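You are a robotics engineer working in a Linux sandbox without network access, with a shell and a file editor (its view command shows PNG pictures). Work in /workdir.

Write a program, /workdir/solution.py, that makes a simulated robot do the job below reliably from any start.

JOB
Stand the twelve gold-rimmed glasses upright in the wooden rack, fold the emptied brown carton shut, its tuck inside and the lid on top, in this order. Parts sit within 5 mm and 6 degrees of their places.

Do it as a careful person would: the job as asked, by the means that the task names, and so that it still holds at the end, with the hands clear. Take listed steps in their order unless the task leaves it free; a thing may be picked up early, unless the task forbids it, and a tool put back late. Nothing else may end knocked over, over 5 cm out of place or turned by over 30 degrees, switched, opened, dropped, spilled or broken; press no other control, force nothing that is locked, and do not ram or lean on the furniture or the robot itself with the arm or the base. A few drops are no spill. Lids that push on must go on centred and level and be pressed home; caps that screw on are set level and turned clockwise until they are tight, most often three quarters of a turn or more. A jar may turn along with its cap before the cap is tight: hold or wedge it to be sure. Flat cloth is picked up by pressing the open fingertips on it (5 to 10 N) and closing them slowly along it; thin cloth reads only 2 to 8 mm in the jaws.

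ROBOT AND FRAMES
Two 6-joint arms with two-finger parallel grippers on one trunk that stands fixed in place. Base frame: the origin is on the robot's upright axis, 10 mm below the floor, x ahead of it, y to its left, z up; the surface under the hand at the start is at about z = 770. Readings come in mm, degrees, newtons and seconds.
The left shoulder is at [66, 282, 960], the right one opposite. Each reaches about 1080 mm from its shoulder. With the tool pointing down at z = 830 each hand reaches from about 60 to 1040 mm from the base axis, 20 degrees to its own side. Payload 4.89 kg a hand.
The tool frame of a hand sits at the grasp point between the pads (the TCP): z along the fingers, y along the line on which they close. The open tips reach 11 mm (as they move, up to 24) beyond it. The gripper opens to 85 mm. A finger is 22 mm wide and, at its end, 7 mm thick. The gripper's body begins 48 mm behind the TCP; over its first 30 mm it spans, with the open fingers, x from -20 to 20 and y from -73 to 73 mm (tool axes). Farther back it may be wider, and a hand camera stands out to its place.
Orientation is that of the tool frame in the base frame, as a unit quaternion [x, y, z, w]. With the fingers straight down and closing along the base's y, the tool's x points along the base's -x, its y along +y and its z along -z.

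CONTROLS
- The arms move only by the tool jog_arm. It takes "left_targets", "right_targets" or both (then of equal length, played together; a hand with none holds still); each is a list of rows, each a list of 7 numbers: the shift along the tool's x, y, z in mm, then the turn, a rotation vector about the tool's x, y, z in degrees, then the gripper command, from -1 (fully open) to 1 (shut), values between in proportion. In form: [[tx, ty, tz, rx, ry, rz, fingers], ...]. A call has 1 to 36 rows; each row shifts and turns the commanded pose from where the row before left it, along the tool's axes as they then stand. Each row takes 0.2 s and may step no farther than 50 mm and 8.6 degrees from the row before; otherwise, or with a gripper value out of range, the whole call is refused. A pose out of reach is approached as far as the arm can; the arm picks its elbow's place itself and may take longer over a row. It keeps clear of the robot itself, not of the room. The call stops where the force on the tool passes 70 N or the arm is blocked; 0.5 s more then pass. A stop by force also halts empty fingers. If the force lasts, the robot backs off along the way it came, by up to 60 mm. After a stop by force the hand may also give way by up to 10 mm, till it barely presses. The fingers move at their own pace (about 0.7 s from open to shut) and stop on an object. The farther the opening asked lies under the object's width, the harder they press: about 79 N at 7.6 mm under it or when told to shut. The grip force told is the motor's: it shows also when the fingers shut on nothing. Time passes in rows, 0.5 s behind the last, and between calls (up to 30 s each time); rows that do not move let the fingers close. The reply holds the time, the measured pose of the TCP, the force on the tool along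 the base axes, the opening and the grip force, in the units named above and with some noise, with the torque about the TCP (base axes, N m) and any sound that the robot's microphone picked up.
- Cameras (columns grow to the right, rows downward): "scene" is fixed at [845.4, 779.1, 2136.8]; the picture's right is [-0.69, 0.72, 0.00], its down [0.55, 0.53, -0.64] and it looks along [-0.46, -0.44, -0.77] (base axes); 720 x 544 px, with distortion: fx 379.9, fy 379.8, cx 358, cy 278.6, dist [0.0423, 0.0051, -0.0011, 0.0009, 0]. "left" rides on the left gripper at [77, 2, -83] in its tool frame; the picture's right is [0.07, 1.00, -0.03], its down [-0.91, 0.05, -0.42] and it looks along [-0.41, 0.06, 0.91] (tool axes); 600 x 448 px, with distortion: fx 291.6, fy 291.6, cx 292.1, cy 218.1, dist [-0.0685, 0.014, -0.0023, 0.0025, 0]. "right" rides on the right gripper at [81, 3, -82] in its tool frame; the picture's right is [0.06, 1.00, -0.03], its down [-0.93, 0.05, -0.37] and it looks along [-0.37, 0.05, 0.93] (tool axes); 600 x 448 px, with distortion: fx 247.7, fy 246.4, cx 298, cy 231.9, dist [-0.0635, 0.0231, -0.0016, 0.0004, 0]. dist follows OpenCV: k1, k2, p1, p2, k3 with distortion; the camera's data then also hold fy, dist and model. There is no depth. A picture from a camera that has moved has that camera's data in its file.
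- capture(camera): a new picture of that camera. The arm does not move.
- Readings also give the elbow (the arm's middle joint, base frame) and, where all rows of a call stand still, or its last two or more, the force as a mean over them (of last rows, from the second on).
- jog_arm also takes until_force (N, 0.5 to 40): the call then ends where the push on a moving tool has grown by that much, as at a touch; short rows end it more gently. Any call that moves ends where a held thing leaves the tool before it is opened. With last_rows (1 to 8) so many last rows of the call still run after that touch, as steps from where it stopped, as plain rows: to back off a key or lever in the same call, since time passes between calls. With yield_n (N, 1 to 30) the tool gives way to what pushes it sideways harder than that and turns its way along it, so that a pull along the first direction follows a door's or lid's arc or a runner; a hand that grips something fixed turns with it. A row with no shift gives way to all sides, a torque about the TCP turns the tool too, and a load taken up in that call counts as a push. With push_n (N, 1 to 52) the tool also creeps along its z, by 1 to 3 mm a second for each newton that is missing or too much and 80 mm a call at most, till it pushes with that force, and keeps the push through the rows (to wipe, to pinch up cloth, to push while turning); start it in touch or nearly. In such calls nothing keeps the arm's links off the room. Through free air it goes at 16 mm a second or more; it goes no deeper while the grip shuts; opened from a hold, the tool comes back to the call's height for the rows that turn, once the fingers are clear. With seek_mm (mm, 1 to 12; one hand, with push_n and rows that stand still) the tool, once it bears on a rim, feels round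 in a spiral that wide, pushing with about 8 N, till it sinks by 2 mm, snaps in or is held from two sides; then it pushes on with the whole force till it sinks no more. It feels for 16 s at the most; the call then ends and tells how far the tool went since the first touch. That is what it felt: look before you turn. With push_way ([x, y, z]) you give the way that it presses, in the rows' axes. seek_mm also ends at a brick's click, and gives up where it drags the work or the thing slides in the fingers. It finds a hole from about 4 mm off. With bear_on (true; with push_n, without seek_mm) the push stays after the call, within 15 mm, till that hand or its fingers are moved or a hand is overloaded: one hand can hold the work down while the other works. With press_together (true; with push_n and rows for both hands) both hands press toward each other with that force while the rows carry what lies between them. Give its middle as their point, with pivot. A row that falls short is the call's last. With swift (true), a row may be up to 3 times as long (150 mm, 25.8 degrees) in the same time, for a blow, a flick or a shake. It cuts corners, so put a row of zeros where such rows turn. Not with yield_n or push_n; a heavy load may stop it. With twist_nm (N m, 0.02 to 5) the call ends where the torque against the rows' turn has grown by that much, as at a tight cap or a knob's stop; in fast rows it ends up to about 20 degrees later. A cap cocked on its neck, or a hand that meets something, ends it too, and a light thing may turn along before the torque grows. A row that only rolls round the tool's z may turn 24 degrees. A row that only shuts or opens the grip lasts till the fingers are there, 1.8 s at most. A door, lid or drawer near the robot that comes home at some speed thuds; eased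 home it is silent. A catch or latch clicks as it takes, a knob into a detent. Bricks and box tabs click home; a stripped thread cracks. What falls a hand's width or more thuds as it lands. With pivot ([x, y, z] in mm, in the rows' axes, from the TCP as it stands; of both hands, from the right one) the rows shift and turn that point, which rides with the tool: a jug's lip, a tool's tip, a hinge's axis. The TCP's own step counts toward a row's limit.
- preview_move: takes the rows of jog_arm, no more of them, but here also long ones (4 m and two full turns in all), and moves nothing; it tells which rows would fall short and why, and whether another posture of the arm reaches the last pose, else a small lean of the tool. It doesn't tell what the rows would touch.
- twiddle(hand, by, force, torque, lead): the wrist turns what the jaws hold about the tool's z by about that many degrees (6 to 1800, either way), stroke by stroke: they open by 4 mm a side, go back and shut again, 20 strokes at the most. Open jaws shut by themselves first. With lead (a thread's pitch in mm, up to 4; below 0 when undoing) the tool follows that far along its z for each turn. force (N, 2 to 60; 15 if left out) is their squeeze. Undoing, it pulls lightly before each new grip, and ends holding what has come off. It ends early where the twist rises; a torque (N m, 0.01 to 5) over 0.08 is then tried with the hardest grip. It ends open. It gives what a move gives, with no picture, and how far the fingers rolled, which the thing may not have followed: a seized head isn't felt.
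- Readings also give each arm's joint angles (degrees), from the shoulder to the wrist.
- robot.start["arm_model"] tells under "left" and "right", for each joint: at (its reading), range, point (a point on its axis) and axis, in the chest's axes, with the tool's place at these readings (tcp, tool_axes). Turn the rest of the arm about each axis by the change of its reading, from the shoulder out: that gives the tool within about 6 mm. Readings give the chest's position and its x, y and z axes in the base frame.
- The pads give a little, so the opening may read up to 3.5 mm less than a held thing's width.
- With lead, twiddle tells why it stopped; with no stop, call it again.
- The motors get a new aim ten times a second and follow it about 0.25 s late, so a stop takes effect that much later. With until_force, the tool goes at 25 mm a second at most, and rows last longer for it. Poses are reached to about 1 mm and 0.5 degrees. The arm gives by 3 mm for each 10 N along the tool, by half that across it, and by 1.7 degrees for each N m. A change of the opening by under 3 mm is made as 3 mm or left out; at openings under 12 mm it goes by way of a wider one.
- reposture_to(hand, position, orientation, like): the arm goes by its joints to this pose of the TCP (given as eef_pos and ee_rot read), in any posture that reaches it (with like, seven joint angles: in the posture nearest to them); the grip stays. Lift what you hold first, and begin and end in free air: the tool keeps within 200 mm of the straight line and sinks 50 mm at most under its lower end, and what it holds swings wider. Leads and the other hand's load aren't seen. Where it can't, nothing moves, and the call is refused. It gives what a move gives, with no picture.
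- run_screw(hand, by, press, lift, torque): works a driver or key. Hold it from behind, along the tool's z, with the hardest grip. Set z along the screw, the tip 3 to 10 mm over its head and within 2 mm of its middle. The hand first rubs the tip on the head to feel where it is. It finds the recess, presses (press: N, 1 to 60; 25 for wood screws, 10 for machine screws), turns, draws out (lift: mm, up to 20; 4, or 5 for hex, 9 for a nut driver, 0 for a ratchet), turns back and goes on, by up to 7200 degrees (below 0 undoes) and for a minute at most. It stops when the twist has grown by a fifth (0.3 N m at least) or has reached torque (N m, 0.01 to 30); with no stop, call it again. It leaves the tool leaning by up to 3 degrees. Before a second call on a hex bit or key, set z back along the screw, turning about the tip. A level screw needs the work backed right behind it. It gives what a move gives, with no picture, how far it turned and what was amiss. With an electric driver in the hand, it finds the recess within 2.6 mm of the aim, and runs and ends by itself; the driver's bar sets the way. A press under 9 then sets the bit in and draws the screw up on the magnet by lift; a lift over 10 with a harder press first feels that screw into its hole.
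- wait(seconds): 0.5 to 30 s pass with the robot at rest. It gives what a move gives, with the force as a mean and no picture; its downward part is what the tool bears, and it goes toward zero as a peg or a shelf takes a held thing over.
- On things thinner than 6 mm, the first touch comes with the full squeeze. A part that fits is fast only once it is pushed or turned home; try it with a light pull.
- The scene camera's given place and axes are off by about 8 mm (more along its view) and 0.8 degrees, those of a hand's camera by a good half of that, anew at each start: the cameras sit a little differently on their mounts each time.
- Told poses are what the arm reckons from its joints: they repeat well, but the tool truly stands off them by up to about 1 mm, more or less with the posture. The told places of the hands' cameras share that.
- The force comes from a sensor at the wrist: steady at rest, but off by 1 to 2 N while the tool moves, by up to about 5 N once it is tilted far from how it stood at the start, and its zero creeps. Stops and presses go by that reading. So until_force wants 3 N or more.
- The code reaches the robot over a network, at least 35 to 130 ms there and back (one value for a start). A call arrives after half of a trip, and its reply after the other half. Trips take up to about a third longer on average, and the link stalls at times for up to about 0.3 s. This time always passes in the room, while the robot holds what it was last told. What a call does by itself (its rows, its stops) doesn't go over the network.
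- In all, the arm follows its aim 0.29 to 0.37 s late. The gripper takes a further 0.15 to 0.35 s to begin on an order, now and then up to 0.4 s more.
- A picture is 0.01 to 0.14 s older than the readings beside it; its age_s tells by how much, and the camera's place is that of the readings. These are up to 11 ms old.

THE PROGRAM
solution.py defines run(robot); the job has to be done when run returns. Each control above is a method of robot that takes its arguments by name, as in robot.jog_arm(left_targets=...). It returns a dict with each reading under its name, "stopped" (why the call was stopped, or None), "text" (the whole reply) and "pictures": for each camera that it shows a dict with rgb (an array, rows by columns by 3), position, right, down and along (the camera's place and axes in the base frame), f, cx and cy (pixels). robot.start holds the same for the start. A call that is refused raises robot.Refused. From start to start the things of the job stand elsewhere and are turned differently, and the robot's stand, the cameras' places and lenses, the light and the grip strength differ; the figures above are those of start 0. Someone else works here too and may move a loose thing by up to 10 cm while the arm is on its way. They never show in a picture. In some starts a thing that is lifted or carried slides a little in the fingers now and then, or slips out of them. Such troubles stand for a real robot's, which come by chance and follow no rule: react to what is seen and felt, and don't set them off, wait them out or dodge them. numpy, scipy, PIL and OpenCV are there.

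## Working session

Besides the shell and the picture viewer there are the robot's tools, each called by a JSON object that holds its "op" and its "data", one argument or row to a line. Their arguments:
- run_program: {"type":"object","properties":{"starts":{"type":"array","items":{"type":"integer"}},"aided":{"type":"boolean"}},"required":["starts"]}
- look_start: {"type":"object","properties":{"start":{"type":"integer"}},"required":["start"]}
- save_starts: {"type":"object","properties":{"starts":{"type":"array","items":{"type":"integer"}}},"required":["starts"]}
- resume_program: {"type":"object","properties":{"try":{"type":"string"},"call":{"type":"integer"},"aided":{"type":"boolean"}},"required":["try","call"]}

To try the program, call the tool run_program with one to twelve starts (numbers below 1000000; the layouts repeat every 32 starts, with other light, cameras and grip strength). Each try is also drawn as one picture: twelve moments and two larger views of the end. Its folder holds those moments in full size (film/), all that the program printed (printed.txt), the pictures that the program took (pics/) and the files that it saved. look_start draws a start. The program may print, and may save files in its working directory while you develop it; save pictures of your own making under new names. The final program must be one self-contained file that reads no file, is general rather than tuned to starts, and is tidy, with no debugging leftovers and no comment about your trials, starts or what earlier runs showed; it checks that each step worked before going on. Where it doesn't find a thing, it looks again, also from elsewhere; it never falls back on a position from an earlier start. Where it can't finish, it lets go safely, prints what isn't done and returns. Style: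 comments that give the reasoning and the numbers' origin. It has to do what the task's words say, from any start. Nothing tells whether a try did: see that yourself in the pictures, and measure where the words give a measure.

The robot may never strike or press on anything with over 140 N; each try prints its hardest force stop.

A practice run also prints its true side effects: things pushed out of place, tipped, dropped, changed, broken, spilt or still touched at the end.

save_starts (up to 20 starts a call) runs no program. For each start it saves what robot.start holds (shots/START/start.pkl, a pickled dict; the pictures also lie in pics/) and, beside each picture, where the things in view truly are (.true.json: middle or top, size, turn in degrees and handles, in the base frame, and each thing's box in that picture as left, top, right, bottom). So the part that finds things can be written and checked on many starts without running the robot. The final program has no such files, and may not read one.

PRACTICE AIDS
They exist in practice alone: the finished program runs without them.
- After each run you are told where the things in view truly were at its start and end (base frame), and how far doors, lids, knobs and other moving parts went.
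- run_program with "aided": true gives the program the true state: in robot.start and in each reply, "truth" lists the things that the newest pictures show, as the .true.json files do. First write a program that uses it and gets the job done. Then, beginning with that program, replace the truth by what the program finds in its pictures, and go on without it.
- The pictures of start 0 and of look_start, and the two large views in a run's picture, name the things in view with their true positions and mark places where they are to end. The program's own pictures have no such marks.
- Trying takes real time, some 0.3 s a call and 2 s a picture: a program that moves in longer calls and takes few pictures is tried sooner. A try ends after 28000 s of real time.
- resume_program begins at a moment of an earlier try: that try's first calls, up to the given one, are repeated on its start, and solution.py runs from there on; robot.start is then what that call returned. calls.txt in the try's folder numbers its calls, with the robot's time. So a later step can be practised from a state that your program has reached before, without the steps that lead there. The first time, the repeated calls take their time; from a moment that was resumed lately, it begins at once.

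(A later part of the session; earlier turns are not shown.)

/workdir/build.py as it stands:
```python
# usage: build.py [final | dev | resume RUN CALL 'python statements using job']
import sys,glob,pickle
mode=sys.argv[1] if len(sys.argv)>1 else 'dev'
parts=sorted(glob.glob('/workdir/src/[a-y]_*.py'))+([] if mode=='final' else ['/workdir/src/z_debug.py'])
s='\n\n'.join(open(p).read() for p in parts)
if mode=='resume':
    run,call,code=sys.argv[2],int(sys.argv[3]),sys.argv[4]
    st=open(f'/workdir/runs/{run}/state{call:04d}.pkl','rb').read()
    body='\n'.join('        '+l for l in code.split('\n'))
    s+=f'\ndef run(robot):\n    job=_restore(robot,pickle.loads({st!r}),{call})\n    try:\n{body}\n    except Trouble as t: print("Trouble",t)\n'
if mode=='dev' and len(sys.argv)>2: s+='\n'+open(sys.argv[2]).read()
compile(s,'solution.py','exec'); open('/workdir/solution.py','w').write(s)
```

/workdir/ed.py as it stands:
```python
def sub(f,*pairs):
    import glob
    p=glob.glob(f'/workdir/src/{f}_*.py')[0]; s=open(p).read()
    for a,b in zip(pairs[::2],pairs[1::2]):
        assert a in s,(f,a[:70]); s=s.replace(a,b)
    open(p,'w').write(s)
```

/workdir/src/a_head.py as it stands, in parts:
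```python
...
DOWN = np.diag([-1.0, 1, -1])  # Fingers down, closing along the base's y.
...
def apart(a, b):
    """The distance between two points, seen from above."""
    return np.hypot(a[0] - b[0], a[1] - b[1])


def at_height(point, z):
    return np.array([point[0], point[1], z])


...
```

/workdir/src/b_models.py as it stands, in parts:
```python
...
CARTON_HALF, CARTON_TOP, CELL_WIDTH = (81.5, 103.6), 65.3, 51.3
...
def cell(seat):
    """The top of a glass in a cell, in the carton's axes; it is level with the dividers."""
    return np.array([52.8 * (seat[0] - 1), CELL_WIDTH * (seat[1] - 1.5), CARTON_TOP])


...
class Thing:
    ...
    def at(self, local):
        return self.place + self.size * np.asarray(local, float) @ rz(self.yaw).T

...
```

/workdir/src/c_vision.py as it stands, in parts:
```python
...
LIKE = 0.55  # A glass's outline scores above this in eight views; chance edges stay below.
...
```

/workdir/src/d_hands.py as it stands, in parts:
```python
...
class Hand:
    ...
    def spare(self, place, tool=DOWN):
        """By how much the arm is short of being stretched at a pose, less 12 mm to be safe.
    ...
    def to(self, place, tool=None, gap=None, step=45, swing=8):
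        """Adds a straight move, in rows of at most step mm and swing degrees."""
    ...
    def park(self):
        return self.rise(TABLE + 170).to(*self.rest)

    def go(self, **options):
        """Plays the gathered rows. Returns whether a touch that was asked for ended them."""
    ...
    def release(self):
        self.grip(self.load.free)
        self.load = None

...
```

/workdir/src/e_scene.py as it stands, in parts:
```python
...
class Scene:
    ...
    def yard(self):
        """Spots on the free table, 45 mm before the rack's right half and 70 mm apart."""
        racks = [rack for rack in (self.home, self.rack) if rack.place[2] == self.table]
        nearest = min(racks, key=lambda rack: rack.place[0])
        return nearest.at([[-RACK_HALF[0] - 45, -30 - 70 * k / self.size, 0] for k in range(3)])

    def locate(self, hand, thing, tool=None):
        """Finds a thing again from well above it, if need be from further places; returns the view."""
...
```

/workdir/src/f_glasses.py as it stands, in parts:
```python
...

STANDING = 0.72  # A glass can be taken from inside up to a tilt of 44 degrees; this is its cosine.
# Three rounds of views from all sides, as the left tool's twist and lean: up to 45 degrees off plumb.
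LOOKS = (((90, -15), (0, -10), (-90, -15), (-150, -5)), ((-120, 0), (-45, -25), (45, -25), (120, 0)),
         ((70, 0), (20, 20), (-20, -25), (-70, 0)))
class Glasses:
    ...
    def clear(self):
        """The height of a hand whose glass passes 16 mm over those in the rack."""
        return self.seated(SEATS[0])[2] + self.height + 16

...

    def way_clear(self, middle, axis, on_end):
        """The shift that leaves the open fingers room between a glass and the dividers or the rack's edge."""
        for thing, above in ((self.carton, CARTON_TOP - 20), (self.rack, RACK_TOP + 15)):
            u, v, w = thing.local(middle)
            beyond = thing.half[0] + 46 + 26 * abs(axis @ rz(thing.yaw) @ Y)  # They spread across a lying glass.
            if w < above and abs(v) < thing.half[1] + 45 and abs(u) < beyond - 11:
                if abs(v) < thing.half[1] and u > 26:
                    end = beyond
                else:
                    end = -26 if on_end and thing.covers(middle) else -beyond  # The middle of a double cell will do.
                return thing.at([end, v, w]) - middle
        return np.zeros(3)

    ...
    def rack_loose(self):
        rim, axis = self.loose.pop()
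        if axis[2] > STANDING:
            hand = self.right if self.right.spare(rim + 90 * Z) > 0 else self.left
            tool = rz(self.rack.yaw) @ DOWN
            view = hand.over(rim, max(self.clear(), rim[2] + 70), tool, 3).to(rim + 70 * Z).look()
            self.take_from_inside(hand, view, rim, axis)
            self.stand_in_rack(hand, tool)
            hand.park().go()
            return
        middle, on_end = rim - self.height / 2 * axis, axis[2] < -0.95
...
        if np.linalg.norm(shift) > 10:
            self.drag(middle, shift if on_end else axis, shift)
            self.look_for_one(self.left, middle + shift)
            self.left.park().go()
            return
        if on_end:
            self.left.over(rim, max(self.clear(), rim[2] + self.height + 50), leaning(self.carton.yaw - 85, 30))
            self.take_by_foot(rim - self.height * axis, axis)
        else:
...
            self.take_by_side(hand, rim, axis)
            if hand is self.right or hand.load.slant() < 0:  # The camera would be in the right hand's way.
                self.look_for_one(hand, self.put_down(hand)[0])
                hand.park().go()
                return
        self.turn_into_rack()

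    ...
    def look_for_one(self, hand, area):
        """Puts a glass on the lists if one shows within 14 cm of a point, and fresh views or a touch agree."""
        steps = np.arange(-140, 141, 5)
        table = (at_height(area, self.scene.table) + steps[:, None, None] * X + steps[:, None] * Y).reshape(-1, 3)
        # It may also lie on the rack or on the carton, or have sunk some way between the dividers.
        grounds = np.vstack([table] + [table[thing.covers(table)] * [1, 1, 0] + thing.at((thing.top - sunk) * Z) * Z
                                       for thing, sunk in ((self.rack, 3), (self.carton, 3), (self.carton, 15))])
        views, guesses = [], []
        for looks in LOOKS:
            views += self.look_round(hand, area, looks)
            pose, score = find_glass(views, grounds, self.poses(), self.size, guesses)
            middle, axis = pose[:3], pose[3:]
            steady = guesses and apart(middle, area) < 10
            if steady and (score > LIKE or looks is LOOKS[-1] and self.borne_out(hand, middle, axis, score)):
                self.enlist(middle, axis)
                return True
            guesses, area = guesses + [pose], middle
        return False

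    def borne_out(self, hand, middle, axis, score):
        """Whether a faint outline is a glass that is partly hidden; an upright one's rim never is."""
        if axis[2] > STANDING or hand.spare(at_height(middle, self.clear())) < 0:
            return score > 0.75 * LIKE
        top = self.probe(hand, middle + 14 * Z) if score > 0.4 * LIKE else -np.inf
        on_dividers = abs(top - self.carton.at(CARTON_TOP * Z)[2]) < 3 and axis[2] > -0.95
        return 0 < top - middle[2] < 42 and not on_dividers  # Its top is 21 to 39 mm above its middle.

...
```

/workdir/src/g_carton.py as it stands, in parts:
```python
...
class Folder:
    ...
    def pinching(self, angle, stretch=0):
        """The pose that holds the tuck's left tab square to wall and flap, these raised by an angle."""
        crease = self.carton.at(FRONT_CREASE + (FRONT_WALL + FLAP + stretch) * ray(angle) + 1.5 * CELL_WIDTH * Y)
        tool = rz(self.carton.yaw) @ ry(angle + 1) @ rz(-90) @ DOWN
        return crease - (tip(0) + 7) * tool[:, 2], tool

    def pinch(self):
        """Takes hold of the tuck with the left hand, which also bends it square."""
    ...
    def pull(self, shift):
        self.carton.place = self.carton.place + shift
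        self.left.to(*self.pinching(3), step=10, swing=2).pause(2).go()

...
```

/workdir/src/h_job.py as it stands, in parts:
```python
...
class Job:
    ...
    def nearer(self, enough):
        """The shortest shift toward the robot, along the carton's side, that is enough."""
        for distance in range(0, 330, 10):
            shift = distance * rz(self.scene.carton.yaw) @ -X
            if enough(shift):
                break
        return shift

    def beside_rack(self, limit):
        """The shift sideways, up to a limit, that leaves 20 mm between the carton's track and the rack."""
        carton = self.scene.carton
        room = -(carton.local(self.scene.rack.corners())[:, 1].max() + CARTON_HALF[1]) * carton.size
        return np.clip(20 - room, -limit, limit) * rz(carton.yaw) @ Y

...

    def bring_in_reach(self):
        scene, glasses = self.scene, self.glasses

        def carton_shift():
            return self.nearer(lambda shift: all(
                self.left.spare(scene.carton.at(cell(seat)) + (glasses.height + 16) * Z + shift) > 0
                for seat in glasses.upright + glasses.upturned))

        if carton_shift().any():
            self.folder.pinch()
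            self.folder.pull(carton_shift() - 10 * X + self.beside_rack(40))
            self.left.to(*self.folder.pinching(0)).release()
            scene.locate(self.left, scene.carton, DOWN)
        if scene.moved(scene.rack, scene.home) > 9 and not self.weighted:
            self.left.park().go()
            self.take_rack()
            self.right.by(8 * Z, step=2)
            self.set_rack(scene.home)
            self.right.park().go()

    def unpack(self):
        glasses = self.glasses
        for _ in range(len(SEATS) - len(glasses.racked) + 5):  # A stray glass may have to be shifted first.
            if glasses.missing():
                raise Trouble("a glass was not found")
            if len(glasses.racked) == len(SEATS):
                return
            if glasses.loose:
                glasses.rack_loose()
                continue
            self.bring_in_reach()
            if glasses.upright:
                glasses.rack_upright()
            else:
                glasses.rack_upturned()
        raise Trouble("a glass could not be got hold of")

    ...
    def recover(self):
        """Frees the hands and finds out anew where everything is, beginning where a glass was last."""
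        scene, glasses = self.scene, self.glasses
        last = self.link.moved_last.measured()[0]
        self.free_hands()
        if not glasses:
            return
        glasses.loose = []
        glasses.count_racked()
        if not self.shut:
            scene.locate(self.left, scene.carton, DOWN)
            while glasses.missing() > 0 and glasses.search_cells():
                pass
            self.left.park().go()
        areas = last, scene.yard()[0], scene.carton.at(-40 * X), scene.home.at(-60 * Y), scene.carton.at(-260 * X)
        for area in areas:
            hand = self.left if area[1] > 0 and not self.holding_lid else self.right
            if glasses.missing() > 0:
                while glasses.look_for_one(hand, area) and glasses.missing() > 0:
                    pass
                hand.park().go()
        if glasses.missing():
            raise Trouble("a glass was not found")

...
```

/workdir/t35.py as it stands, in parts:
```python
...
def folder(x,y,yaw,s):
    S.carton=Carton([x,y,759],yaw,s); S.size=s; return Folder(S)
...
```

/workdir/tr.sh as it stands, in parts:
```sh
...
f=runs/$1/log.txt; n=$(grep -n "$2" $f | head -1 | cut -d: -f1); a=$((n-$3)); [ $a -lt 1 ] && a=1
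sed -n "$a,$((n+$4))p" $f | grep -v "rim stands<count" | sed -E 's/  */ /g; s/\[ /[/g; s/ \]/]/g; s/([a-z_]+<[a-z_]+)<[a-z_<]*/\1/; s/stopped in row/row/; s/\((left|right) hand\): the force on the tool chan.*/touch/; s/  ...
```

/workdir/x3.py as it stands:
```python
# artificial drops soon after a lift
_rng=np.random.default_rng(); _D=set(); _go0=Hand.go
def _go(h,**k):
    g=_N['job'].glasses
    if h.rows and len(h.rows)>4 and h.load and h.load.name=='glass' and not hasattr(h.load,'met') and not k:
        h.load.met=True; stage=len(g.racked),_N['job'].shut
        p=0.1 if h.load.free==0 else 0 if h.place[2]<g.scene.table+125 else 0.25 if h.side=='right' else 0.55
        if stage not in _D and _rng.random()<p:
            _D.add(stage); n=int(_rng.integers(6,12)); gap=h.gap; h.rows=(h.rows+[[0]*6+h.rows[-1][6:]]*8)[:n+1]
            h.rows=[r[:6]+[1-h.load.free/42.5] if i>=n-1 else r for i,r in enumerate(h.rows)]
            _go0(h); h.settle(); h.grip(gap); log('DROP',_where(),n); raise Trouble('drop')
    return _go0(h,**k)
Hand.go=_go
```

{"op": "resume_program", "data": {
  "try": "101_start108",
  "call": 396,
  "aided": true
}}

```text
start 108: the program ran to its end; ended at 2011 s after 465 calls; force stops 0; side effects: none; picture: runs/103_start108/film.png
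truly, at the start (base frame, mm): wooden glass rack middle [707.0, -47.0, 775.0], turned -91.0 degrees; gold-rimmed shot glass middle [843.0, 309.0, 802.0], turned -90.0 degrees; gold-rimmed shot glass middle [844.0, 253.0, 802.0], turned -90.0 degrees; gold-rimmed shot glass middle [844.0, 198.0, 802.0], turned -90.0 degrees; gold-rimmed shot glass middle [844.0, 143.0, 802.0], turned -90.0 degrees; gold-rimmed shot glass middle [786.0, 308.0, 802.0], turned -90.0 degrees; gold-rimmed shot glass middle [787.0, 253.0, 802.0], turned -90.0 degrees; gold-rimmed shot glass middle [787.0, 198.0, 802.0], turned -90.0 degrees; gold-rimmed shot glass middle [787.0, 142.0, 802.0], turned -90.0 degrees; gold-rimmed shot glass middle [729.0, 308.0, 802.0], turned -90.0 degrees; gold-rimmed shot glass middle [730.0, 253.0, 802.0], turned -90.0 degrees; gold-rimmed shot glass middle [730.0, 197.0, 802.0], turned -90.0 degrees; gold-rimmed shot glass middle [730.0, 142.0, 802.0], turned -90.0 degrees; brown carton middle [787.0, 225.0, 801.0], turned -90.0 degrees; kitchen scale tare button middle [620.0, 475.0, 785.0], slid to -0.0 (shut 0.0, open 2.0); round tray middle [683.0, -394.0, 777.0], turned -71.0 degrees
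truly, at the end (base frame, mm): wooden glass rack middle [707.0, -47.0, 775.0], turned -91.0 degrees; gold-rimmed shot glass middle [775.0, 52.0, 808.0], turned -90.0 degrees; gold-rimmed shot glass middle [929.0, 255.0, 791.0], turned -100.0 degrees; gold-rimmed shot glass middle [707.0, -13.0, 808.0], turned -89.0 degrees; gold-rimmed shot glass middle [706.0, -148.0, 808.0], turned 55.0 degrees; gold-rimmed shot glass middle [706.0, -79.0, 808.0], turned 50.0 degrees; gold-rimmed shot glass middle [638.0, -80.0, 808.0], turned -90.0 degrees; gold-rimmed shot glass middle [773.0, -147.0, 808.0], turned 50.0 degrees; gold-rimmed shot glass middle [709.0, 53.0, 808.0], turned -89.0 degrees; gold-rimmed shot glass middle [641.0, -14.0, 808.0], turned -89.0 degrees; gold-rimmed shot glass middle [774.0, -80.0, 808.0], turned -136.0 degrees; gold-rimmed shot glass middle [642.0, 54.0, 808.0], turned -89.0 degrees; gold-rimmed shot glass middle [776.0, -14.0, 808.0], turned 49.0 degrees; brown carton middle [797.0, 229.0, 801.0], turned -90.0 degrees; brown carton slotted tuck middle [589.0, 229.0, 776.0], turned to 40.2 degrees (shut 0.0, open 80.0); brown carton top flap middle [610.0, 229.0, 768.0], turned to 90.1 degrees (shut 0.0, open 100.0)
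truly, parts that move: kitchen scale tare button slides from 0 (shut) to 2 (open) mm: -0 at the start, -0 to -0 on the way, -0 at the end; brown carton lid turns from 0 (shut) to 100 (open) degrees: 60 at the start, 53 to 60.7 on the way, 55.8 at the end; brown carton slotted tuck turns from 0 (shut) to 80 (open) degrees: 40 at the start, 40 to 40.2 on the way, 40.2 at the end; brown carton top flap turns from 0 (shut) to 100 (open) degrees: 87.1 at the start, 87.1 to 90.1 on the way, 90.1 at the end; brown carton front wall turns from 0 (shut) to 90 (open) degrees: 90 at the start, 90 to 90 on the way, 90 at the end; brown carton back wall turns from 0 (shut) to 90 (open) degrees: 40.2 at the start, 40.2 to 90 on the way, 90 at the end; spare carton top flap turns from 0 (shut) to 100 (open) degrees: -0 at the start, -0 to -0 on the way, -0 at the end
a pose was out of reach
a glass was not found
a glass was not found
['1 of the glasses are not in the rack', 'the carton is not shut']
```

```bash
cd /workdir && grep "glass n\|TROUBLE\|drag\|borne\|take_by\|== " runs/103_start108/log.txt | sed -E 's/  */ /g; s/\[ /[/g; s/([a-z_]+<[a-z_]+)<[a-z_<]*/\1/; s/stopped in row/row/; s/\((left|right) hand\): the force on the tool chan.*/touch/' | grep -v "l t[0-9]* probe<\|r t[0-9]* probe<" | head -42 | cut -c1-125
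```

```text
== recover () after call 398
 glass n4 [780.7 135.7 820.8] [99.1 5.4 -12. ] q0.42 true (85, 0)
 glass n8 [784.4 140.9 828.3] [99.7 7.9 0.5] q0.33 true (92, 0)
 glass n12 [868.1 253. 789.9] [-98.4 15. 9.3] q0.30 true (2, 88)
 glass n4 [638.3 -141.8 807.4] [3.6 -8.8 -99.5] q0.28 true (62, 0)
 glass n8 [675.5 -208.7 785.5] [-99.4 -3.1 10.3] q0.29 true (72, 0)
 glass n12 [674.7 -210.1 783.4] [-99.7 -0.3 7.3] q0.33 true (74, 0)
c480 r t1072 feel<probe [675.1 -209.8 986.8] e [0.4 0.3 0.6] F [-0.4 0.3 -0.6] gap 0.0 
c481 r t1079 feel<probe [674.8 -211.4 822. ] e [0.1 -1.3 0.3] F [0. 0.5 -0.4] gap 0.0 
 glass n4 [869.3 251.3 785.1] [-97.2 8.9 -21.5] q0.46 true (6, 88)
 glass n8 [866. 252.2 790.2] [-98.7 15.7 2.5] q0.32 true (1, 88)
 glass n12 [866. 252.2 790.6] [-98.8 15.3 3. ] q0.38 true (1, 88)
c508 l t1146 feel<probe [866.7 252.3 986.4] e [0.7 0.1 0.2] F [-0.3 -0.9 0.7] gap 0.0 
c509 l t1153 feel<probe [866.5 252.7 838.5] e [0.5 0.5 9.6] F [0.2 -0.3 1.8] gap 0.0 row 32 touch
== rack_loose () after call 511
c512 l t1161 feel<drag [866.2 252.1 860.3] e [0.2 -0.1 -0.3] F [0.2 -0.4 0.4] gap 17.9 
c513 l t1164 feel<drag [866. 252. 836.2] e [-0. -0.2 13.6] F [0.6 -0.3 1.2] gap 17.9 row 11 touch
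c514 l t1169 drag<rack_loose [929.8 252.8 836. ] e [-0.4 0.1 -0.2] F [-2.1 -0.3 5. ] gap 17.9 
 glass n4 [930.4 254.3 790.3] [-98.8 13.4 7.6] q0.75 true (2, 86)
 glass n8 [930.2 254.8 790.3] [-98.6 13.7 9.4] q0.69 true (1, 86)
== rack_loose () after call 531
c532 r t1209 feel<take_by_side [795.9 88.1 947.3] e [-152.1 -164.2 74.7] F [-0.5 -0.1 -1.1] gap 65.0 REACH
!! TROUBLE rack_loose OutOfReach('a pose was out of reach')
== recover () after call 532
 glass n4 [790.5 143.6 830.7] [98.8 0.5 -15.6] q0.38 true (96, 0)
 glass n8 [793.4 143.5 831.7] [99.4 5.3 -9.2] q0.31 true (96, 0)
 glass n12 [792.2 142.6 830.4] [99.4 5.4 9.2] q0.28 true (95, 0)
c589 l t1337 feel<probe [792.7 142.6 985.9] e [0.5 -0. -0.3] F [0.1 -0.3 0.5] gap 0.0 
c590 l t1343 feel<probe [792.9 142.6 868.6] e [0.7 -0. -0. ] F [0.2 -0.2 0.6] gap 0.0 
 glass n4 [640. -141.3 808.4] [1.1 -12.5 -99.2] q0.32 true (61, 0)
 glass n8 [639.1 -142.6 809. ] [2.8 -7.7 -99.7] q0.29 true (63, 0)
 glass n12 [674.3 -209.5 784.3] [-99.8 -5.7 3.4] q0.32 true (73, 0)
 glass n4 [789.8 255.1 830.2] [99.7 -0.9 -7.5] q0.35 true (145, 86)
 glass n8 [790.4 254.7 830.4] [99.9 2.5 -4.8] q0.30 true (144, 86)
 glass n12 [750.1 308.2 831.2] [-99.6 8.7 1.9] q0.27 true (191, 86)
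 glass n4 [680.1 -208.6 785.4] [-97.2 -1.1 23.4] q0.39 true (70, 0)
 glass n8 [679.4 -208.8 785.3] [-97.3 -0.7 23. ] q0.32 true (70, 0)
 glass n12 [675.6 -209.9 783.7] [-99.5 -2.1 9.6] q0.35 true (73, 0)
c667 r t1540 feel<probe [675.4 -209.2 986.5] e [-0.2 0.7 0.3] F [0.2 1. -0.7] gap 0.0 
c668 r t1547 feel<probe [675.4 -208.7 821.2] e [-0.2 1.2 -0.7] F [0.5 -0.1 -0.8] gap 0.0 
 glass n4 [662.4 178.2 807.1] [-3.2 -87.1 49. ] q0.28 true (126, 0)
 glass n8 [621.4 360. 784.5] [98.9 -4.7 14.3] q0.15 true (308, 0)
```

```bash
cd /workdir && cat > /tmp/e.py <<'EOF'
from ed import sub
sub('f',
'''STANDING = 0.72  # A glass can be taken from inside up to a tilt of 44 degrees; this is its cosine.
''','''STANDING = 0.72  # A glass can be taken from inside up to a tilt of 44 degrees; this is its cosine.
ON_RIM = -0.95  # Within 18 degrees of upturned it can be taken by its foot.
''',
'''    def way_clear(self, middle, axis, on_end):
        """The shift that leaves the open fingers room between a glass and the dividers or the rack's edge."""
''','''    def way_clear(self, rim, axis):
        """The shift that leaves the open fingers room between a glass and the dividers or the rack's edge."""
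        middle, on_end = rim - self.height / 2 * axis, axis[2] < ON_RIM
''',
'''        middle, on_end = rim - self.height / 2 * axis, axis[2] < -0.95
        shift = self.way_clear(middle, axis, on_end)
''','''        middle, on_end = rim - self.height / 2 * axis, axis[2] < ON_RIM
        shift = self.way_clear(rim, axis)
''',
'''            hand = self.left if self.left.spare(at_height(middle, self.clear())) > 15 else self.right
''','''            hand = max((self.left, self.right), key=lambda hand: min(hand.spare(at_height(middle, self.clear())), 15))
''',
'and axis[2] > -0.95','and axis[2] > ON_RIM')
sub('h',
'''    def bring_in_reach(self):
        scene, glasses = self.scene, self.glasses

        def carton_shift():
            return self.nearer(lambda shift: all(
                self.left.spare(scene.carton.at(cell(seat)) + (glasses.height + 16) * Z + shift) > 0
                for seat in glasses.upright + glasses.upturned))

        if carton_shift().any():
            self.folder.pinch()
            self.folder.pull(carton_shift() - 10 * X + self.beside_rack(40))
            self.left.to(*self.folder.pinching(0)).release()
            scene.locate(self.left, scene.carton, DOWN)
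        if scene.moved''','''    def draw_near(self, points):
        """Pulls the carton until the left hand can lift a glass at some points of it; returns whether it had to."""
        carton, height = self.scene.carton, self.glasses.clear() - 5

        def enough(shift):
            return all(self.left.spare(at_height(carton.at(point), height) + shift) > 0 for point in points)

        if self.shut or enough(0):
            return False
        self.folder.pinch()
        self.folder.pull(self.nearer(enough) - 10 * X + self.beside_rack(40))
        self.left.to(*self.folder.pinching(0)).release()
        self.scene.locate(self.left, carton, DOWN)
        return True

    def rack_stray(self):
        """Works on a loose glass. One that lies too far back on the carton first rides nearer with it."""
        glasses, carton = self.glasses, self.scene.carton
        rim, axis = glasses.loose[-1]
        local = carton.local(rim + glasses.way_clear(rim, axis))
        if abs(local[1]) < CARTON_HALF[1] and self.draw_near([local + 50 * X]):  # Its foot may point away.
            glasses.loose.pop()
            glasses.look_for_one(self.left, carton.at(local))
            self.left.park().go()
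        else:
            glasses.rack_loose()

    def bring_in_reach(self):
        scene, glasses = self.scene, self.glasses
        self.draw_near([cell(seat) for seat in glasses.upright + glasses.upturned])
        if scene.moved''',
'''                glasses.rack_loose()
                continue''','''                self.rack_stray()
                continue''',
'''        areas = last, scene.yard()[0], scene.carton.at(-40 * X), scene.home.at(-60 * Y), scene.carton.at(-260 * X)
        for area in areas:
''','''        for area in (last, scene.yard()[0], *scene.carton.at(np.outer((-40, 190, -260), X)), scene.home.at(-60 * Y)):
''')
sub('f',
'''            steady = guesses and apart(middle, area) < 10
            if steady and (score > LIKE or looks is LOOKS[-1] and self.borne_out(hand, middle, axis, score)):
''','''            plain = guesses and apart(middle, area) < 10 and score > LIKE
            if plain or looks is LOOKS[-1] and self.borne_out(hand, middle, axis, score):
''')
EOF
PYTHONPATH=. python3 /tmp/e.py; python3 build.py resume 101_start108 396 'for k in range(3):
    try: job.recover(); job.work(); break
    except Trouble as t: print(t)
print(job.undone())'
```

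```text
(no output)
```

{"op": "resume_program", "data": {
  "try": "101_start108",
  "call": 396,
  "aided": true
}}

```text
start 108: the program ran to its end; ended at 1591 s after 287 calls; force stops 0; side effects: none; picture: runs/104_start108/film.png
truly, at the start (base frame, mm): wooden glass rack middle [707.0, -47.0, 775.0], turned -91.0 degrees; gold-rimmed shot glass middle [843.0, 309.0, 802.0], turned -90.0 degrees; gold-rimmed shot glass middle [844.0, 253.0, 802.0], turned -90.0 degrees; gold-rimmed shot glass middle [844.0, 198.0, 802.0], turned -90.0 degrees; gold-rimmed shot glass middle [844.0, 143.0, 802.0], turned -90.0 degrees; gold-rimmed shot glass middle [786.0, 308.0, 802.0], turned -90.0 degrees; gold-rimmed shot glass middle [787.0, 253.0, 802.0], turned -90.0 degrees; gold-rimmed shot glass middle [787.0, 198.0, 802.0], turned -90.0 degrees; gold-rimmed shot glass middle [787.0, 142.0, 802.0], turned -90.0 degrees; gold-rimmed shot glass middle [729.0, 308.0, 802.0], turned -90.0 degrees; gold-rimmed shot glass middle [730.0, 253.0, 802.0], turned -90.0 degrees; gold-rimmed shot glass middle [730.0, 197.0, 802.0], turned -90.0 degrees; gold-rimmed shot glass middle [730.0, 142.0, 802.0], turned -90.0 degrees; brown carton middle [787.0, 225.0, 801.0], turned -90.0 degrees; kitchen scale tare button middle [620.0, 475.0, 785.0], slid to -0.0 (shut 0.0, open 2.0); round tray middle [683.0, -394.0, 777.0], turned -71.0 degrees
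truly, at the end (base frame, mm): wooden glass rack middle [598.0, 180.0, 851.0], turned 0.0 degrees; gold-rimmed shot glass middle [497.0, 246.0, 884.0], turned 1.0 degrees; gold-rimmed shot glass middle [699.0, 112.0, 885.0], turned -145.0 degrees; gold-rimmed shot glass middle [632.0, 179.0, 885.0], turned 2.0 degrees; gold-rimmed shot glass middle [698.0, 180.0, 885.0], turned 146.0 degrees; gold-rimmed shot glass middle [565.0, 179.0, 885.0], turned 140.0 degrees; gold-rimmed shot glass middle [631.0, 111.0, 885.0], turned 1.0 degrees; gold-rimmed shot glass middle [696.0, 248.0, 885.0], turned 141.0 degrees; gold-rimmed shot glass middle [498.0, 180.0, 884.0], turned 2.0 degrees; gold-rimmed shot glass middle [565.0, 113.0, 884.0], turned 2.0 degrees; gold-rimmed shot glass middle [629.0, 248.0, 885.0], turned -45.0 degrees; gold-rimmed shot glass middle [498.0, 113.0, 884.0], turned 2.0 degrees; gold-rimmed shot glass middle [563.0, 248.0, 885.0], turned 140.0 degrees; brown carton middle [621.0, 223.0, 801.0], turned -90.0 degrees; brown carton top flap middle [561.0, 223.0, 839.0], turned to -0.0 degrees (shut 0.0, open 100.0); brown carton front wall middle [533.0, 223.0, 803.0], turned to 0.4 degrees (shut 0.0, open 90.0)
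truly, parts that move: kitchen scale tare button slides from 0 (shut) to 2 (open) mm: -0 at the start, -0 to -0 on the way, -0 at the end; brown carton back wall turns from 0 (shut) to 90 (open) degrees: 90 at the start, 90 to 90 on the way, 90 at the end; brown carton lid turns from 0 (shut) to 100 (open) degrees: 53 at the start, -0 to 62.3 on the way, -0 at the end; brown carton slotted tuck turns from 0 (shut) to 80 (open) degrees: 40.2 at the start, -0.7 to 40.2 on the way, -0.6 at the end; brown carton top flap turns from 0 (shut) to 100 (open) degrees: 89.5 at the start, -0 to 91.4 on the way, -0 at the end; brown carton front wall turns from 0 (shut) to 90 (open) degrees: 90 at the start, 0.4 to 90 on the way, 0.4 at the end; spare carton top flap turns from 0 (shut) to 100 (open) degrees: -0 at the start, -0 to -0 on the way, -0 at the end
[]
```

```bash
cd /workdir && rm -rf src_104 && cp -r src src_104 && sed -i 's/else 0.55/else 0.85/; s/0.25 if h.side/0.6 if h.side/' x3.py && python3 build.py dev x3.py; awk 'length>120{print FILENAME": "FNR}' src/[a-h]*.py
```

```text
(no output)
```

{"op": "run_program", "data": {
  "starts": [107,109,111,112,113],
  "aided": true
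}}

```text
start 107: the program ran to its end; ended at 2387 s after 1020 calls; force stops 0; side effects: none; picture: runs/105_start107/film.png
truly, at the start (base frame, mm): wooden glass rack middle [727.0, -133.0, 778.0], turned -113.0 degrees; gold-rimmed shot glass middle [912.0, 198.0, 804.0], turned -113.0 degrees; gold-rimmed shot glass middle [891.0, 148.0, 804.0], turned -113.0 degrees; gold-rimmed shot glass middle [870.0, 98.0, 804.0], turned -113.0 degrees; gold-rimmed shot glass middle [849.0, 48.0, 804.0], turned -113.0 degrees; gold-rimmed shot glass middle [860.0, 220.0, 804.0], turned -113.0 degrees; gold-rimmed shot glass middle [839.0, 170.0, 804.0], turned -113.0 degrees; gold-rimmed shot glass middle [818.0, 120.0, 804.0], turned -113.0 degrees; gold-rimmed shot glass middle [797.0, 70.0, 804.0], turned -113.0 degrees; gold-rimmed shot glass middle [809.0, 242.0, 804.0], turned -113.0 degrees; gold-rimmed shot glass middle [788.0, 192.0, 804.0], turned -113.0 degrees; gold-rimmed shot glass middle [767.0, 141.0, 804.0], turned -113.0 degrees; gold-rimmed shot glass middle [746.0, 91.0, 804.0], turned -113.0 degrees; brown carton middle [829.0, 145.0, 803.0], turned -113.0 degrees; kitchen scale tare button middle [624.0, 368.0, 787.0], slid to -0.0 (shut 0.0, open 2.0); kitchen scale middle [713.0, 419.0, 777.0], turned -92.0 degrees
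truly, at the end (base frame, mm): wooden glass rack middle [587.0, 120.0, 852.0], turned 0.0 degrees; gold-rimmed shot glass middle [619.0, 120.0, 885.0], turned -21.0 degrees; gold-rimmed shot glass middle [685.0, 120.0, 885.0], turned -123.0 degrees; gold-rimmed shot glass middle [488.0, 120.0, 885.0], turned -1.0 degrees; gold-rimmed shot glass middle [553.0, 118.0, 885.0], turned 114.0 degrees; gold-rimmed shot glass middle [683.0, 187.0, 885.0], turned 7.0 degrees; gold-rimmed shot glass middle [684.0, 57.0, 885.0], turned 0.0 degrees; gold-rimmed shot glass middle [619.0, 184.0, 885.0], turned 140.0 degrees; gold-rimmed shot glass middle [619.0, 56.0, 885.0], turned 0.0 degrees; gold-rimmed shot glass middle [554.0, 56.0, 885.0], turned 0.0 degrees; gold-rimmed shot glass middle [554.0, 184.0, 885.0], turned 170.0 degrees; gold-rimmed shot glass middle [489.0, 56.0, 885.0], turned 0.0 degrees; gold-rimmed shot glass middle [488.0, 185.0, 885.0], turned 51.0 degrees; brown carton middle [609.0, 162.0, 803.0], turned -90.0 degrees; brown carton top flap middle [550.0, 162.0, 840.0], turned to -0.0 degrees (shut 0.0, open 100.0); brown carton front wall middle [523.0, 162.0, 805.0], turned to 0.4 degrees (shut 0.0, open 90.0)
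truly, parts that move: kitchen scale tare button slides from 0 (shut) to 2 (open) mm: -0 at the start, -0 to -0 on the way, -0 at the end; brown carton lid turns from 0 (shut) to 100 (open) degrees: 60 at the start, -0 to 60.7 on the way, -0 at the end; brown carton slotted tuck turns from 0 (shut) to 80 (open) degrees: 40 at the start, -1.3 to 40.2 on the way, 0.6 at the end; brown carton back wall turns from 0 (shut) to 90 (open) degrees: 40.2 at the start, 40.2 to 90 on the way, 90 at the end; brown carton front wall turns from 0 (shut) to 90 (open) degrees: 90 at the start, 0.4 to 90 on the way, 0.4 at the end; brown carton top flap turns from 0 (shut) to 100 (open) degrees: 87.1 at the start, -0 to 91.2 on the way, -0 at the end; spare carton top flap turns from 0 (shut) to 100 (open) degrees: -0 at the start, -0 to -0 on the way, -0 at the end; spare carton front wall turns from 0 (shut) to 90 (open) degrees: -0 at the start, -0 to -0 on the way, -0 at the end
Trouble: drop
Trouble: drop
Trouble: drop
Trouble: drop
Trouble: drop
Trouble: a glass could not be got hold of
Trouble: drop
Done.

start 109: the program ran to its end; ended at 874 s after 400 calls; force stops 0; side effects: none; picture: runs/105_start109/film.png
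truly, at the start (base frame, mm): wooden glass rack middle [685.0, -52.0, 776.0], turned -64.0 degrees; gold-rimmed shot glass middle [733.0, 324.0, 801.0], turned -72.0 degrees; gold-rimmed shot glass middle [748.0, 276.0, 801.0], turned -72.0 degrees; gold-rimmed shot glass middle [764.0, 227.0, 801.0], turned -72.0 degrees; gold-rimmed shot glass middle [779.0, 178.0, 801.0], turned -72.0 degrees; gold-rimmed shot glass middle [683.0, 308.0, 801.0], turned -72.0 degrees; gold-rimmed shot glass middle [698.0, 260.0, 801.0], turned -72.0 degrees; gold-rimmed shot glass middle [714.0, 211.0, 801.0], turned -72.0 degrees; gold-rimmed shot glass middle [729.0, 162.0, 801.0], turned -72.0 degrees; gold-rimmed shot glass middle [633.0, 293.0, 801.0], turned -72.0 degrees; gold-rimmed shot glass middle [648.0, 244.0, 801.0], turned -72.0 degrees; gold-rimmed shot glass middle [664.0, 195.0, 801.0], turned -72.0 degrees; gold-rimmed shot glass middle [679.0, 146.0, 801.0], turned -72.0 degrees; brown carton middle [706.0, 235.0, 800.0], turned -72.0 degrees; kitchen scale middle [594.0, 500.0, 776.0], turned -91.0 degrees; kitchen scale tare button middle [507.0, 447.0, 786.0], slid to -0.0 (shut 0.0, open 2.0)
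truly, at the end (base frame, mm): wooden glass rack middle [685.0, -52.0, 776.0], turned -64.0 degrees; gold-rimmed shot glass middle [645.0, -106.0, 807.0], turned -73.0 degrees; gold-rimmed shot glass middle [748.0, 275.0, 801.0], turned -73.0 degrees; gold-rimmed shot glass middle [673.0, -23.0, 807.0], turned -72.0 degrees; gold-rimmed shot glass middle [779.0, 178.0, 801.0], turned -73.0 degrees; gold-rimmed shot glass middle [683.0, 308.0, 801.0], turned -73.0 degrees; gold-rimmed shot glass middle [700.0, 58.0, 807.0], turned -73.0 degrees; gold-rimmed shot glass middle [713.0, 211.0, 801.0], turned -73.0 degrees; gold-rimmed shot glass middle [617.0, -51.0, 807.0], turned -72.0 degrees; gold-rimmed shot glass middle [642.0, 31.0, 807.0], turned -72.0 degrees; gold-rimmed shot glass middle [648.0, 244.0, 801.0], turned -73.0 degrees; gold-rimmed shot glass middle [589.0, 4.0, 807.0], turned -72.0 degrees; brown carton middle [706.0, 235.0, 800.0], turned -73.0 degrees; brown carton slotted tuck middle [523.0, 178.0, 779.0], turned to 40.1 degrees (shut 0.0, open 80.0); brown carton top flap middle [541.0, 184.0, 770.0], turned to 88.0 degrees (shut 0.0, open 100.0); brown carton front wall middle [597.0, 201.0, 769.0], turned to 90.0 degrees (shut 0.0, open 90.0)
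truly, parts that move: kitchen scale tare button slides from 0 (shut) to 2 (open) mm: -0 at the start, -0 to -0 on the way, -0 at the end; brown carton lid turns from 0 (shut) to 100 (open) degrees: 60 at the start, 60 to 61.5 on the way, 61.5 at the end; brown carton slotted tuck turns from 0 (shut) to 80 (open) degrees: 40 at the start, 40 to 40.1 on the way, 40.1 at the end; brown carton front wall turns from 0 (shut) to 90 (open) degrees: 90 at the start, 90 to 90 on the way, 90 at the end; brown carton top flap turns from 0 (shut) to 100 (open) degrees: 87 at the start, 87 to 88 on the way, 88 at the end; brown carton back wall turns from 0 (shut) to 90 (open) degrees: 40.1 at the start, 40.1 to 53.2 on the way, 53.2 at the end; spare carton top flap turns from 0 (shut) to 100 (open) degrees: -0 at the start, -0 to -0 on the way, -0 at the end
Trouble: drop
Trouble: a pose was out of reach
Trouble: a pose was out of reach
Trouble: a pose was out of reach
Not done: 6 of the glasses are not in the rack; the carton is not shut

start 111: the program ran to its end; ended at 2025 s after 832 calls; force stops 0; side effects: none; picture: runs/105_start111/film.png
truly, at the start (base frame, mm): wooden glass rack middle [732.0, -131.0, 777.0], turned -104.0 degrees; gold-rimmed shot glass middle [924.0, 193.0, 804.0], turned -108.0 degrees; gold-rimmed shot glass middle [906.0, 141.0, 804.0], turned -108.0 degrees; gold-rimmed shot glass middle [889.0, 89.0, 804.0], turned -108.0 degrees; gold-rimmed shot glass middle [872.0, 36.0, 804.0], turned -108.0 degrees; gold-rimmed shot glass middle [870.0, 211.0, 804.0], turned -108.0 degrees; gold-rimmed shot glass middle [853.0, 159.0, 804.0], turned -108.0 degrees; gold-rimmed shot glass middle [835.0, 107.0, 804.0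], turned -108.0 degrees; gold-rimmed shot glass middle [818.0, 54.0, 804.0], turned -108.0 degrees; gold-rimmed shot glass middle [816.0, 229.0, 804.0], turned -108.0 degrees; gold-rimmed shot glass middle [799.0, 177.0, 804.0], turned -108.0 degrees; gold-rimmed shot glass middle [781.0, 124.0, 804.0], turned -108.0 degrees; gold-rimmed shot glass middle [764.0, 72.0, 804.0], turned -108.0 degrees; brown carton middle [844.0, 133.0, 802.0], turned -108.0 degrees; brown carton slotted tuck middle [647.0, 198.0, 780.0], turned to 40.0 degrees (shut 0.0, open 80.0); brown carton top flap middle [667.0, 191.0, 771.0], turned to 87.1 degrees (shut 0.0, open 100.0)
truly, at the end (base frame, mm): wooden glass rack middle [583.0, 116.0, 853.0], turned 0.0 degrees; gold-rimmed shot glass middle [683.0, 50.0, 886.0], turned -1.0 degrees; gold-rimmed shot glass middle [683.0, 116.0, 886.0], turned 141.0 degrees; gold-rimmed shot glass middle [617.0, 117.0, 886.0], turned -16.0 degrees; gold-rimmed shot glass middle [550.0, 117.0, 886.0], turned 123.0 degrees; gold-rimmed shot glass middle [683.0, 182.0, 886.0], turned -89.0 degrees; gold-rimmed shot glass middle [484.0, 118.0, 886.0], turned -1.0 degrees; gold-rimmed shot glass middle [617.0, 182.0, 886.0], turned -89.0 degrees; gold-rimmed shot glass middle [616.0, 50.0, 886.0], turned -1.0 degrees; gold-rimmed shot glass middle [550.0, 50.0, 886.0], turned -1.0 degrees; gold-rimmed shot glass middle [550.0, 182.0, 886.0], turned 140.0 degrees; gold-rimmed shot glass middle [483.0, 50.0, 886.0], turned -1.0 degrees; gold-rimmed shot glass middle [484.0, 182.0, 886.0], turned 128.0 degrees; brown carton middle [607.0, 158.0, 802.0], turned -90.0 degrees; brown carton top flap middle [547.0, 159.0, 840.0], turned to -0.0 degrees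 (shut 0.0, open 100.0); brown carton front wall middle [519.0, 159.0, 805.0], turned to 0.4 degrees (shut 0.0, open 90.0)
truly, parts that move: brown carton slotted tuck turns from 0 (shut) to 80 (open) degrees: 40 at the start, -1.3 to 40 on the way, 1 at the end; brown carton top flap turns from 0 (shut) to 100 (open) degrees: 87.1 at the start, -0 to 91.1 on the way, -0 at the end; brown carton front wall turns from 0 (shut) to 90 (open) degrees: 90 at the start, 0.4 to 90 on the way, 0.4 at the end; kitchen scale tare button slides from 0 (shut) to 2 (open) mm: -0 at the start, -0 to -0 on the way, -0 at the end; brown carton lid turns from 0 (shut) to 100 (open) degrees: 60 at the start, -0 to 60.8 on the way, -0 at the end; brown carton back wall turns from 0 (shut) to 90 (open) degrees: 40.2 at the start, 40.2 to 43.4 on the way, 43.4 at the end
Trouble: drop
Trouble: drop
Trouble: drop
Trouble: drop
Trouble: drop
Done.

start 112: the program ran to its end; ended at 1940 s after 848 calls; force stops 0; side effects: none; picture: runs/105_start112/film.png
truly, at the start (base frame, mm): wooden glass rack middle [705.0, 3.0, 767.0], turned -63.0 degrees; gold-rimmed shot glass middle [805.0, 365.0, 791.0], turned -84.0 degrees; gold-rimmed shot glass middle [810.0, 314.0, 791.0], turned -84.0 degrees; gold-rimmed shot glass middle [815.0, 263.0, 791.0], turned -84.0 degrees; gold-rimmed shot glass middle [820.0, 212.0, 791.0], turned -84.0 degrees; gold-rimmed shot glass middle [752.0, 359.0, 791.0], turned -84.0 degrees; gold-rimmed shot glass middle [758.0, 309.0, 791.0], turned -84.0 degrees; gold-rimmed shot glass middle [763.0, 258.0, 791.0], turned -84.0 degrees; gold-rimmed shot glass middle [768.0, 207.0, 791.0], turned -84.0 degrees; gold-rimmed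 shot glass middle [700.0, 354.0, 791.0], turned -84.0 degrees; gold-rimmed shot glass middle [705.0, 303.0, 791.0], turned -84.0 degrees; gold-rimmed shot glass middle [710.0, 253.0, 791.0], turned -84.0 degrees; gold-rimmed shot glass middle [716.0, 202.0, 791.0], turned -84.0 degrees; brown carton middle [760.0, 283.0, 790.0], turned -84.0 degrees; brown carton slotted tuck middle [570.0, 264.0, 770.0], turned to 40.0 degrees (shut 0.0, open 80.0); kitchen scale tare button middle [572.0, 501.0, 777.0], slid to -0.0 (shut 0.0, open 2.0)
truly, at the end (base frame, mm): wooden glass rack middle [705.0, 3.0, 767.0], turned -63.0 degrees; gold-rimmed shot glass middle [665.0, -52.0, 797.0], turned -85.0 degrees; gold-rimmed shot glass middle [810.0, 315.0, 791.0], turned -84.0 degrees; gold-rimmed shot glass middle [692.0, 31.0, 797.0], turned -85.0 degrees; gold-rimmed shot glass middle [821.0, 213.0, 791.0], turned -84.0 degrees; gold-rimmed shot glass middle [753.0, 360.0, 791.0], turned -84.0 degrees; gold-rimmed shot glass middle [719.0, 113.0, 797.0], turned -84.0 degrees; gold-rimmed shot glass middle [763.0, 258.0, 791.0], turned -84.0 degrees; gold-rimmed shot glass middle [637.0, 3.0, 797.0], turned -85.0 degrees; gold-rimmed shot glass middle [663.0, 85.0, 797.0], turned -83.0 degrees; gold-rimmed shot glass middle [418.0, -261.0, 19.0], turned -92.0 degrees; gold-rimmed shot glass middle [609.0, 57.0, 797.0], turned -82.0 degrees; gold-rimmed shot glass middle [745.0, 57.0, 797.0], turned -153.0 degrees; brown carton middle [761.0, 284.0, 790.0], turned -84.0 degrees; brown carton slotted tuck middle [570.0, 265.0, 769.0], turned to 40.1 degrees (shut 0.0, open 80.0); brown carton top flap middle [589.0, 267.0, 761.0], turned to 88.1 degrees (shut 0.0, open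 100.0)
truly, parts that move: brown carton slotted tuck turns from 0 (shut) to 80 (open) degrees: 40 at the start, 40 to 40.1 on the way, 40.1 at the end; kitchen scale tare button slides from 0 (shut) to 2 (open) mm: -0 at the start, -0 to -0 on the way, -0 at the end; brown carton lid turns from 0 (shut) to 100 (open) degrees: 60 at the start, 60 to 60.3 on the way, 60.3 at the end; brown carton top flap turns from 0 (shut) to 100 (open) degrees: 87 at the start, 87 to 88.1 on the way, 88.1 at the end; brown carton front wall turns from 0 (shut) to 90 (open) degrees: 90 at the start, 90 to 90 on the way, 90 at the end; brown carton back wall turns from 0 (shut) to 90 (open) degrees: 40.1 at the start, 40.1 to 41.3 on the way, 41.3 at the end; spare carton top flap turns from 0 (shut) to 100 (open) degrees: -0 at the start, -0 to -0 on the way, -0 at the end
Trouble: drop
Trouble: drop
Trouble: a glass was not found
Trouble: a glass was not found
Trouble: a glass was not found
Not done: 5 of the glasses are not in the rack; the carton is not shut

start 113: the program ran to its end; ended at 2145 s after 923 calls; force stops 0; side effects: none; picture: runs/105_start113/film.png
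truly, at the start (base frame, mm): wooden glass rack middle [782.0, -139.0, 770.0], turned -96.0 degrees; gold-rimmed shot glass middle [888.0, 232.0, 796.0], turned -81.0 degrees; gold-rimmed shot glass middle [897.0, 179.0, 796.0], turned -81.0 degrees; gold-rimmed shot glass middle [905.0, 126.0, 796.0], turned -81.0 degrees; gold-rimmed shot glass middle [913.0, 73.0, 796.0], turned -81.0 degrees; gold-rimmed shot glass middle [834.0, 224.0, 796.0], turned -81.0 degrees; gold-rimmed shot glass middle [842.0, 171.0, 796.0], turned -81.0 degrees; gold-rimmed shot glass middle [850.0, 118.0, 796.0], turned -81.0 degrees; gold-rimmed shot glass middle [859.0, 65.0, 796.0], turned -81.0 degrees; gold-rimmed shot glass middle [780.0, 215.0, 796.0], turned -81.0 degrees; gold-rimmed shot glass middle [788.0, 162.0, 796.0], turned -81.0 degrees; gold-rimmed shot glass middle [796.0, 109.0, 796.0], turned -81.0 degrees; gold-rimmed shot glass middle [804.0, 56.0, 796.0], turned -81.0 degrees; brown carton middle [846.0, 144.0, 794.0], turned -81.0 degrees; kitchen scale tare button middle [697.0, 421.0, 780.0], slid to -0.0 (shut 0.0, open 2.0); kitchen scale middle [789.0, 464.0, 769.0], turned -98.0 degrees
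truly, at the end (base frame, mm): wooden glass rack middle [626.0, 81.0, 844.0], turned 9.0 degrees; gold-rimmed shot glass middle [519.0, 129.0, 875.0], turned 24.0 degrees; gold-rimmed shot glass middle [733.0, 33.0, 876.0], turned 151.0 degrees; gold-rimmed shot glass middle [540.0, 1.0, 875.0], turned 26.0 degrees; gold-rimmed shot glass middle [668.0, 23.0, 876.0], turned 153.0 degrees; gold-rimmed shot glass middle [722.0, 96.0, 876.0], turned 40.0 degrees; gold-rimmed shot glass middle [541.0, -264.0, 782.0], turned 151.0 degrees; gold-rimmed shot glass middle [658.0, 86.0, 876.0], turned 136.0 degrees; gold-rimmed shot glass middle [584.0, 139.0, 876.0], turned 12.0 degrees; gold-rimmed shot glass middle [530.0, 66.0, 875.0], turned 24.0 degrees; gold-rimmed shot glass middle [709.0, 160.0, 876.0], turned -45.0 degrees; gold-rimmed shot glass middle [605.0, 12.0, 875.0], turned 24.0 degrees; gold-rimmed shot glass middle [648.0, 150.0, 876.0], turned 146.0 degrees; brown carton middle [643.0, 126.0, 794.0], turned -81.0 degrees; brown carton top flap middle [585.0, 117.0, 831.0], turned to -0.0 degrees (shut 0.0, open 100.0); brown carton slotted tuck middle [613.0, 121.0, 821.0], turned to 0.8 degrees (shut 0.0, open 80.0)
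truly, parts that move: kitchen scale tare button slides from 0 (shut) to 2 (open) mm: -0 at the start, -0 to -0 on the way, -0 at the end; brown carton slotted tuck turns from 0 (shut) to 80 (open) degrees: 40 at the start, -1 to 40 on the way, 0.8 at the end; brown carton top flap turns from 0 (shut) to 100 (open) degrees: 87.1 at the start, -0 to 91.3 on the way, -0 at the end; brown carton lid turns from 0 (shut) to 100 (open) degrees: 60 at the start, -0 to 60.8 on the way, -0 at the end; brown carton front wall turns from 0 (shut) to 90 (open) degrees: 90 at the start, 0.4 to 90 on the way, 0.4 at the end; brown carton back wall turns from 0 (shut) to 90 (open) degrees: 40.2 at the start, 40.2 to 43.2 on the way, 43.2 at the end
Trouble: drop
Trouble: drop
Trouble: drop
Trouble: drop
Trouble: drop
Trouble: drop
Trouble: drop
Trouble: a pose was out of reach
Trouble: a pose was out of reach
Trouble: a pose was out of reach
Trouble: a pose was out of reach
Trouble: a pose was out of reach
Not done: 1 of the glasses are not in the rack
```

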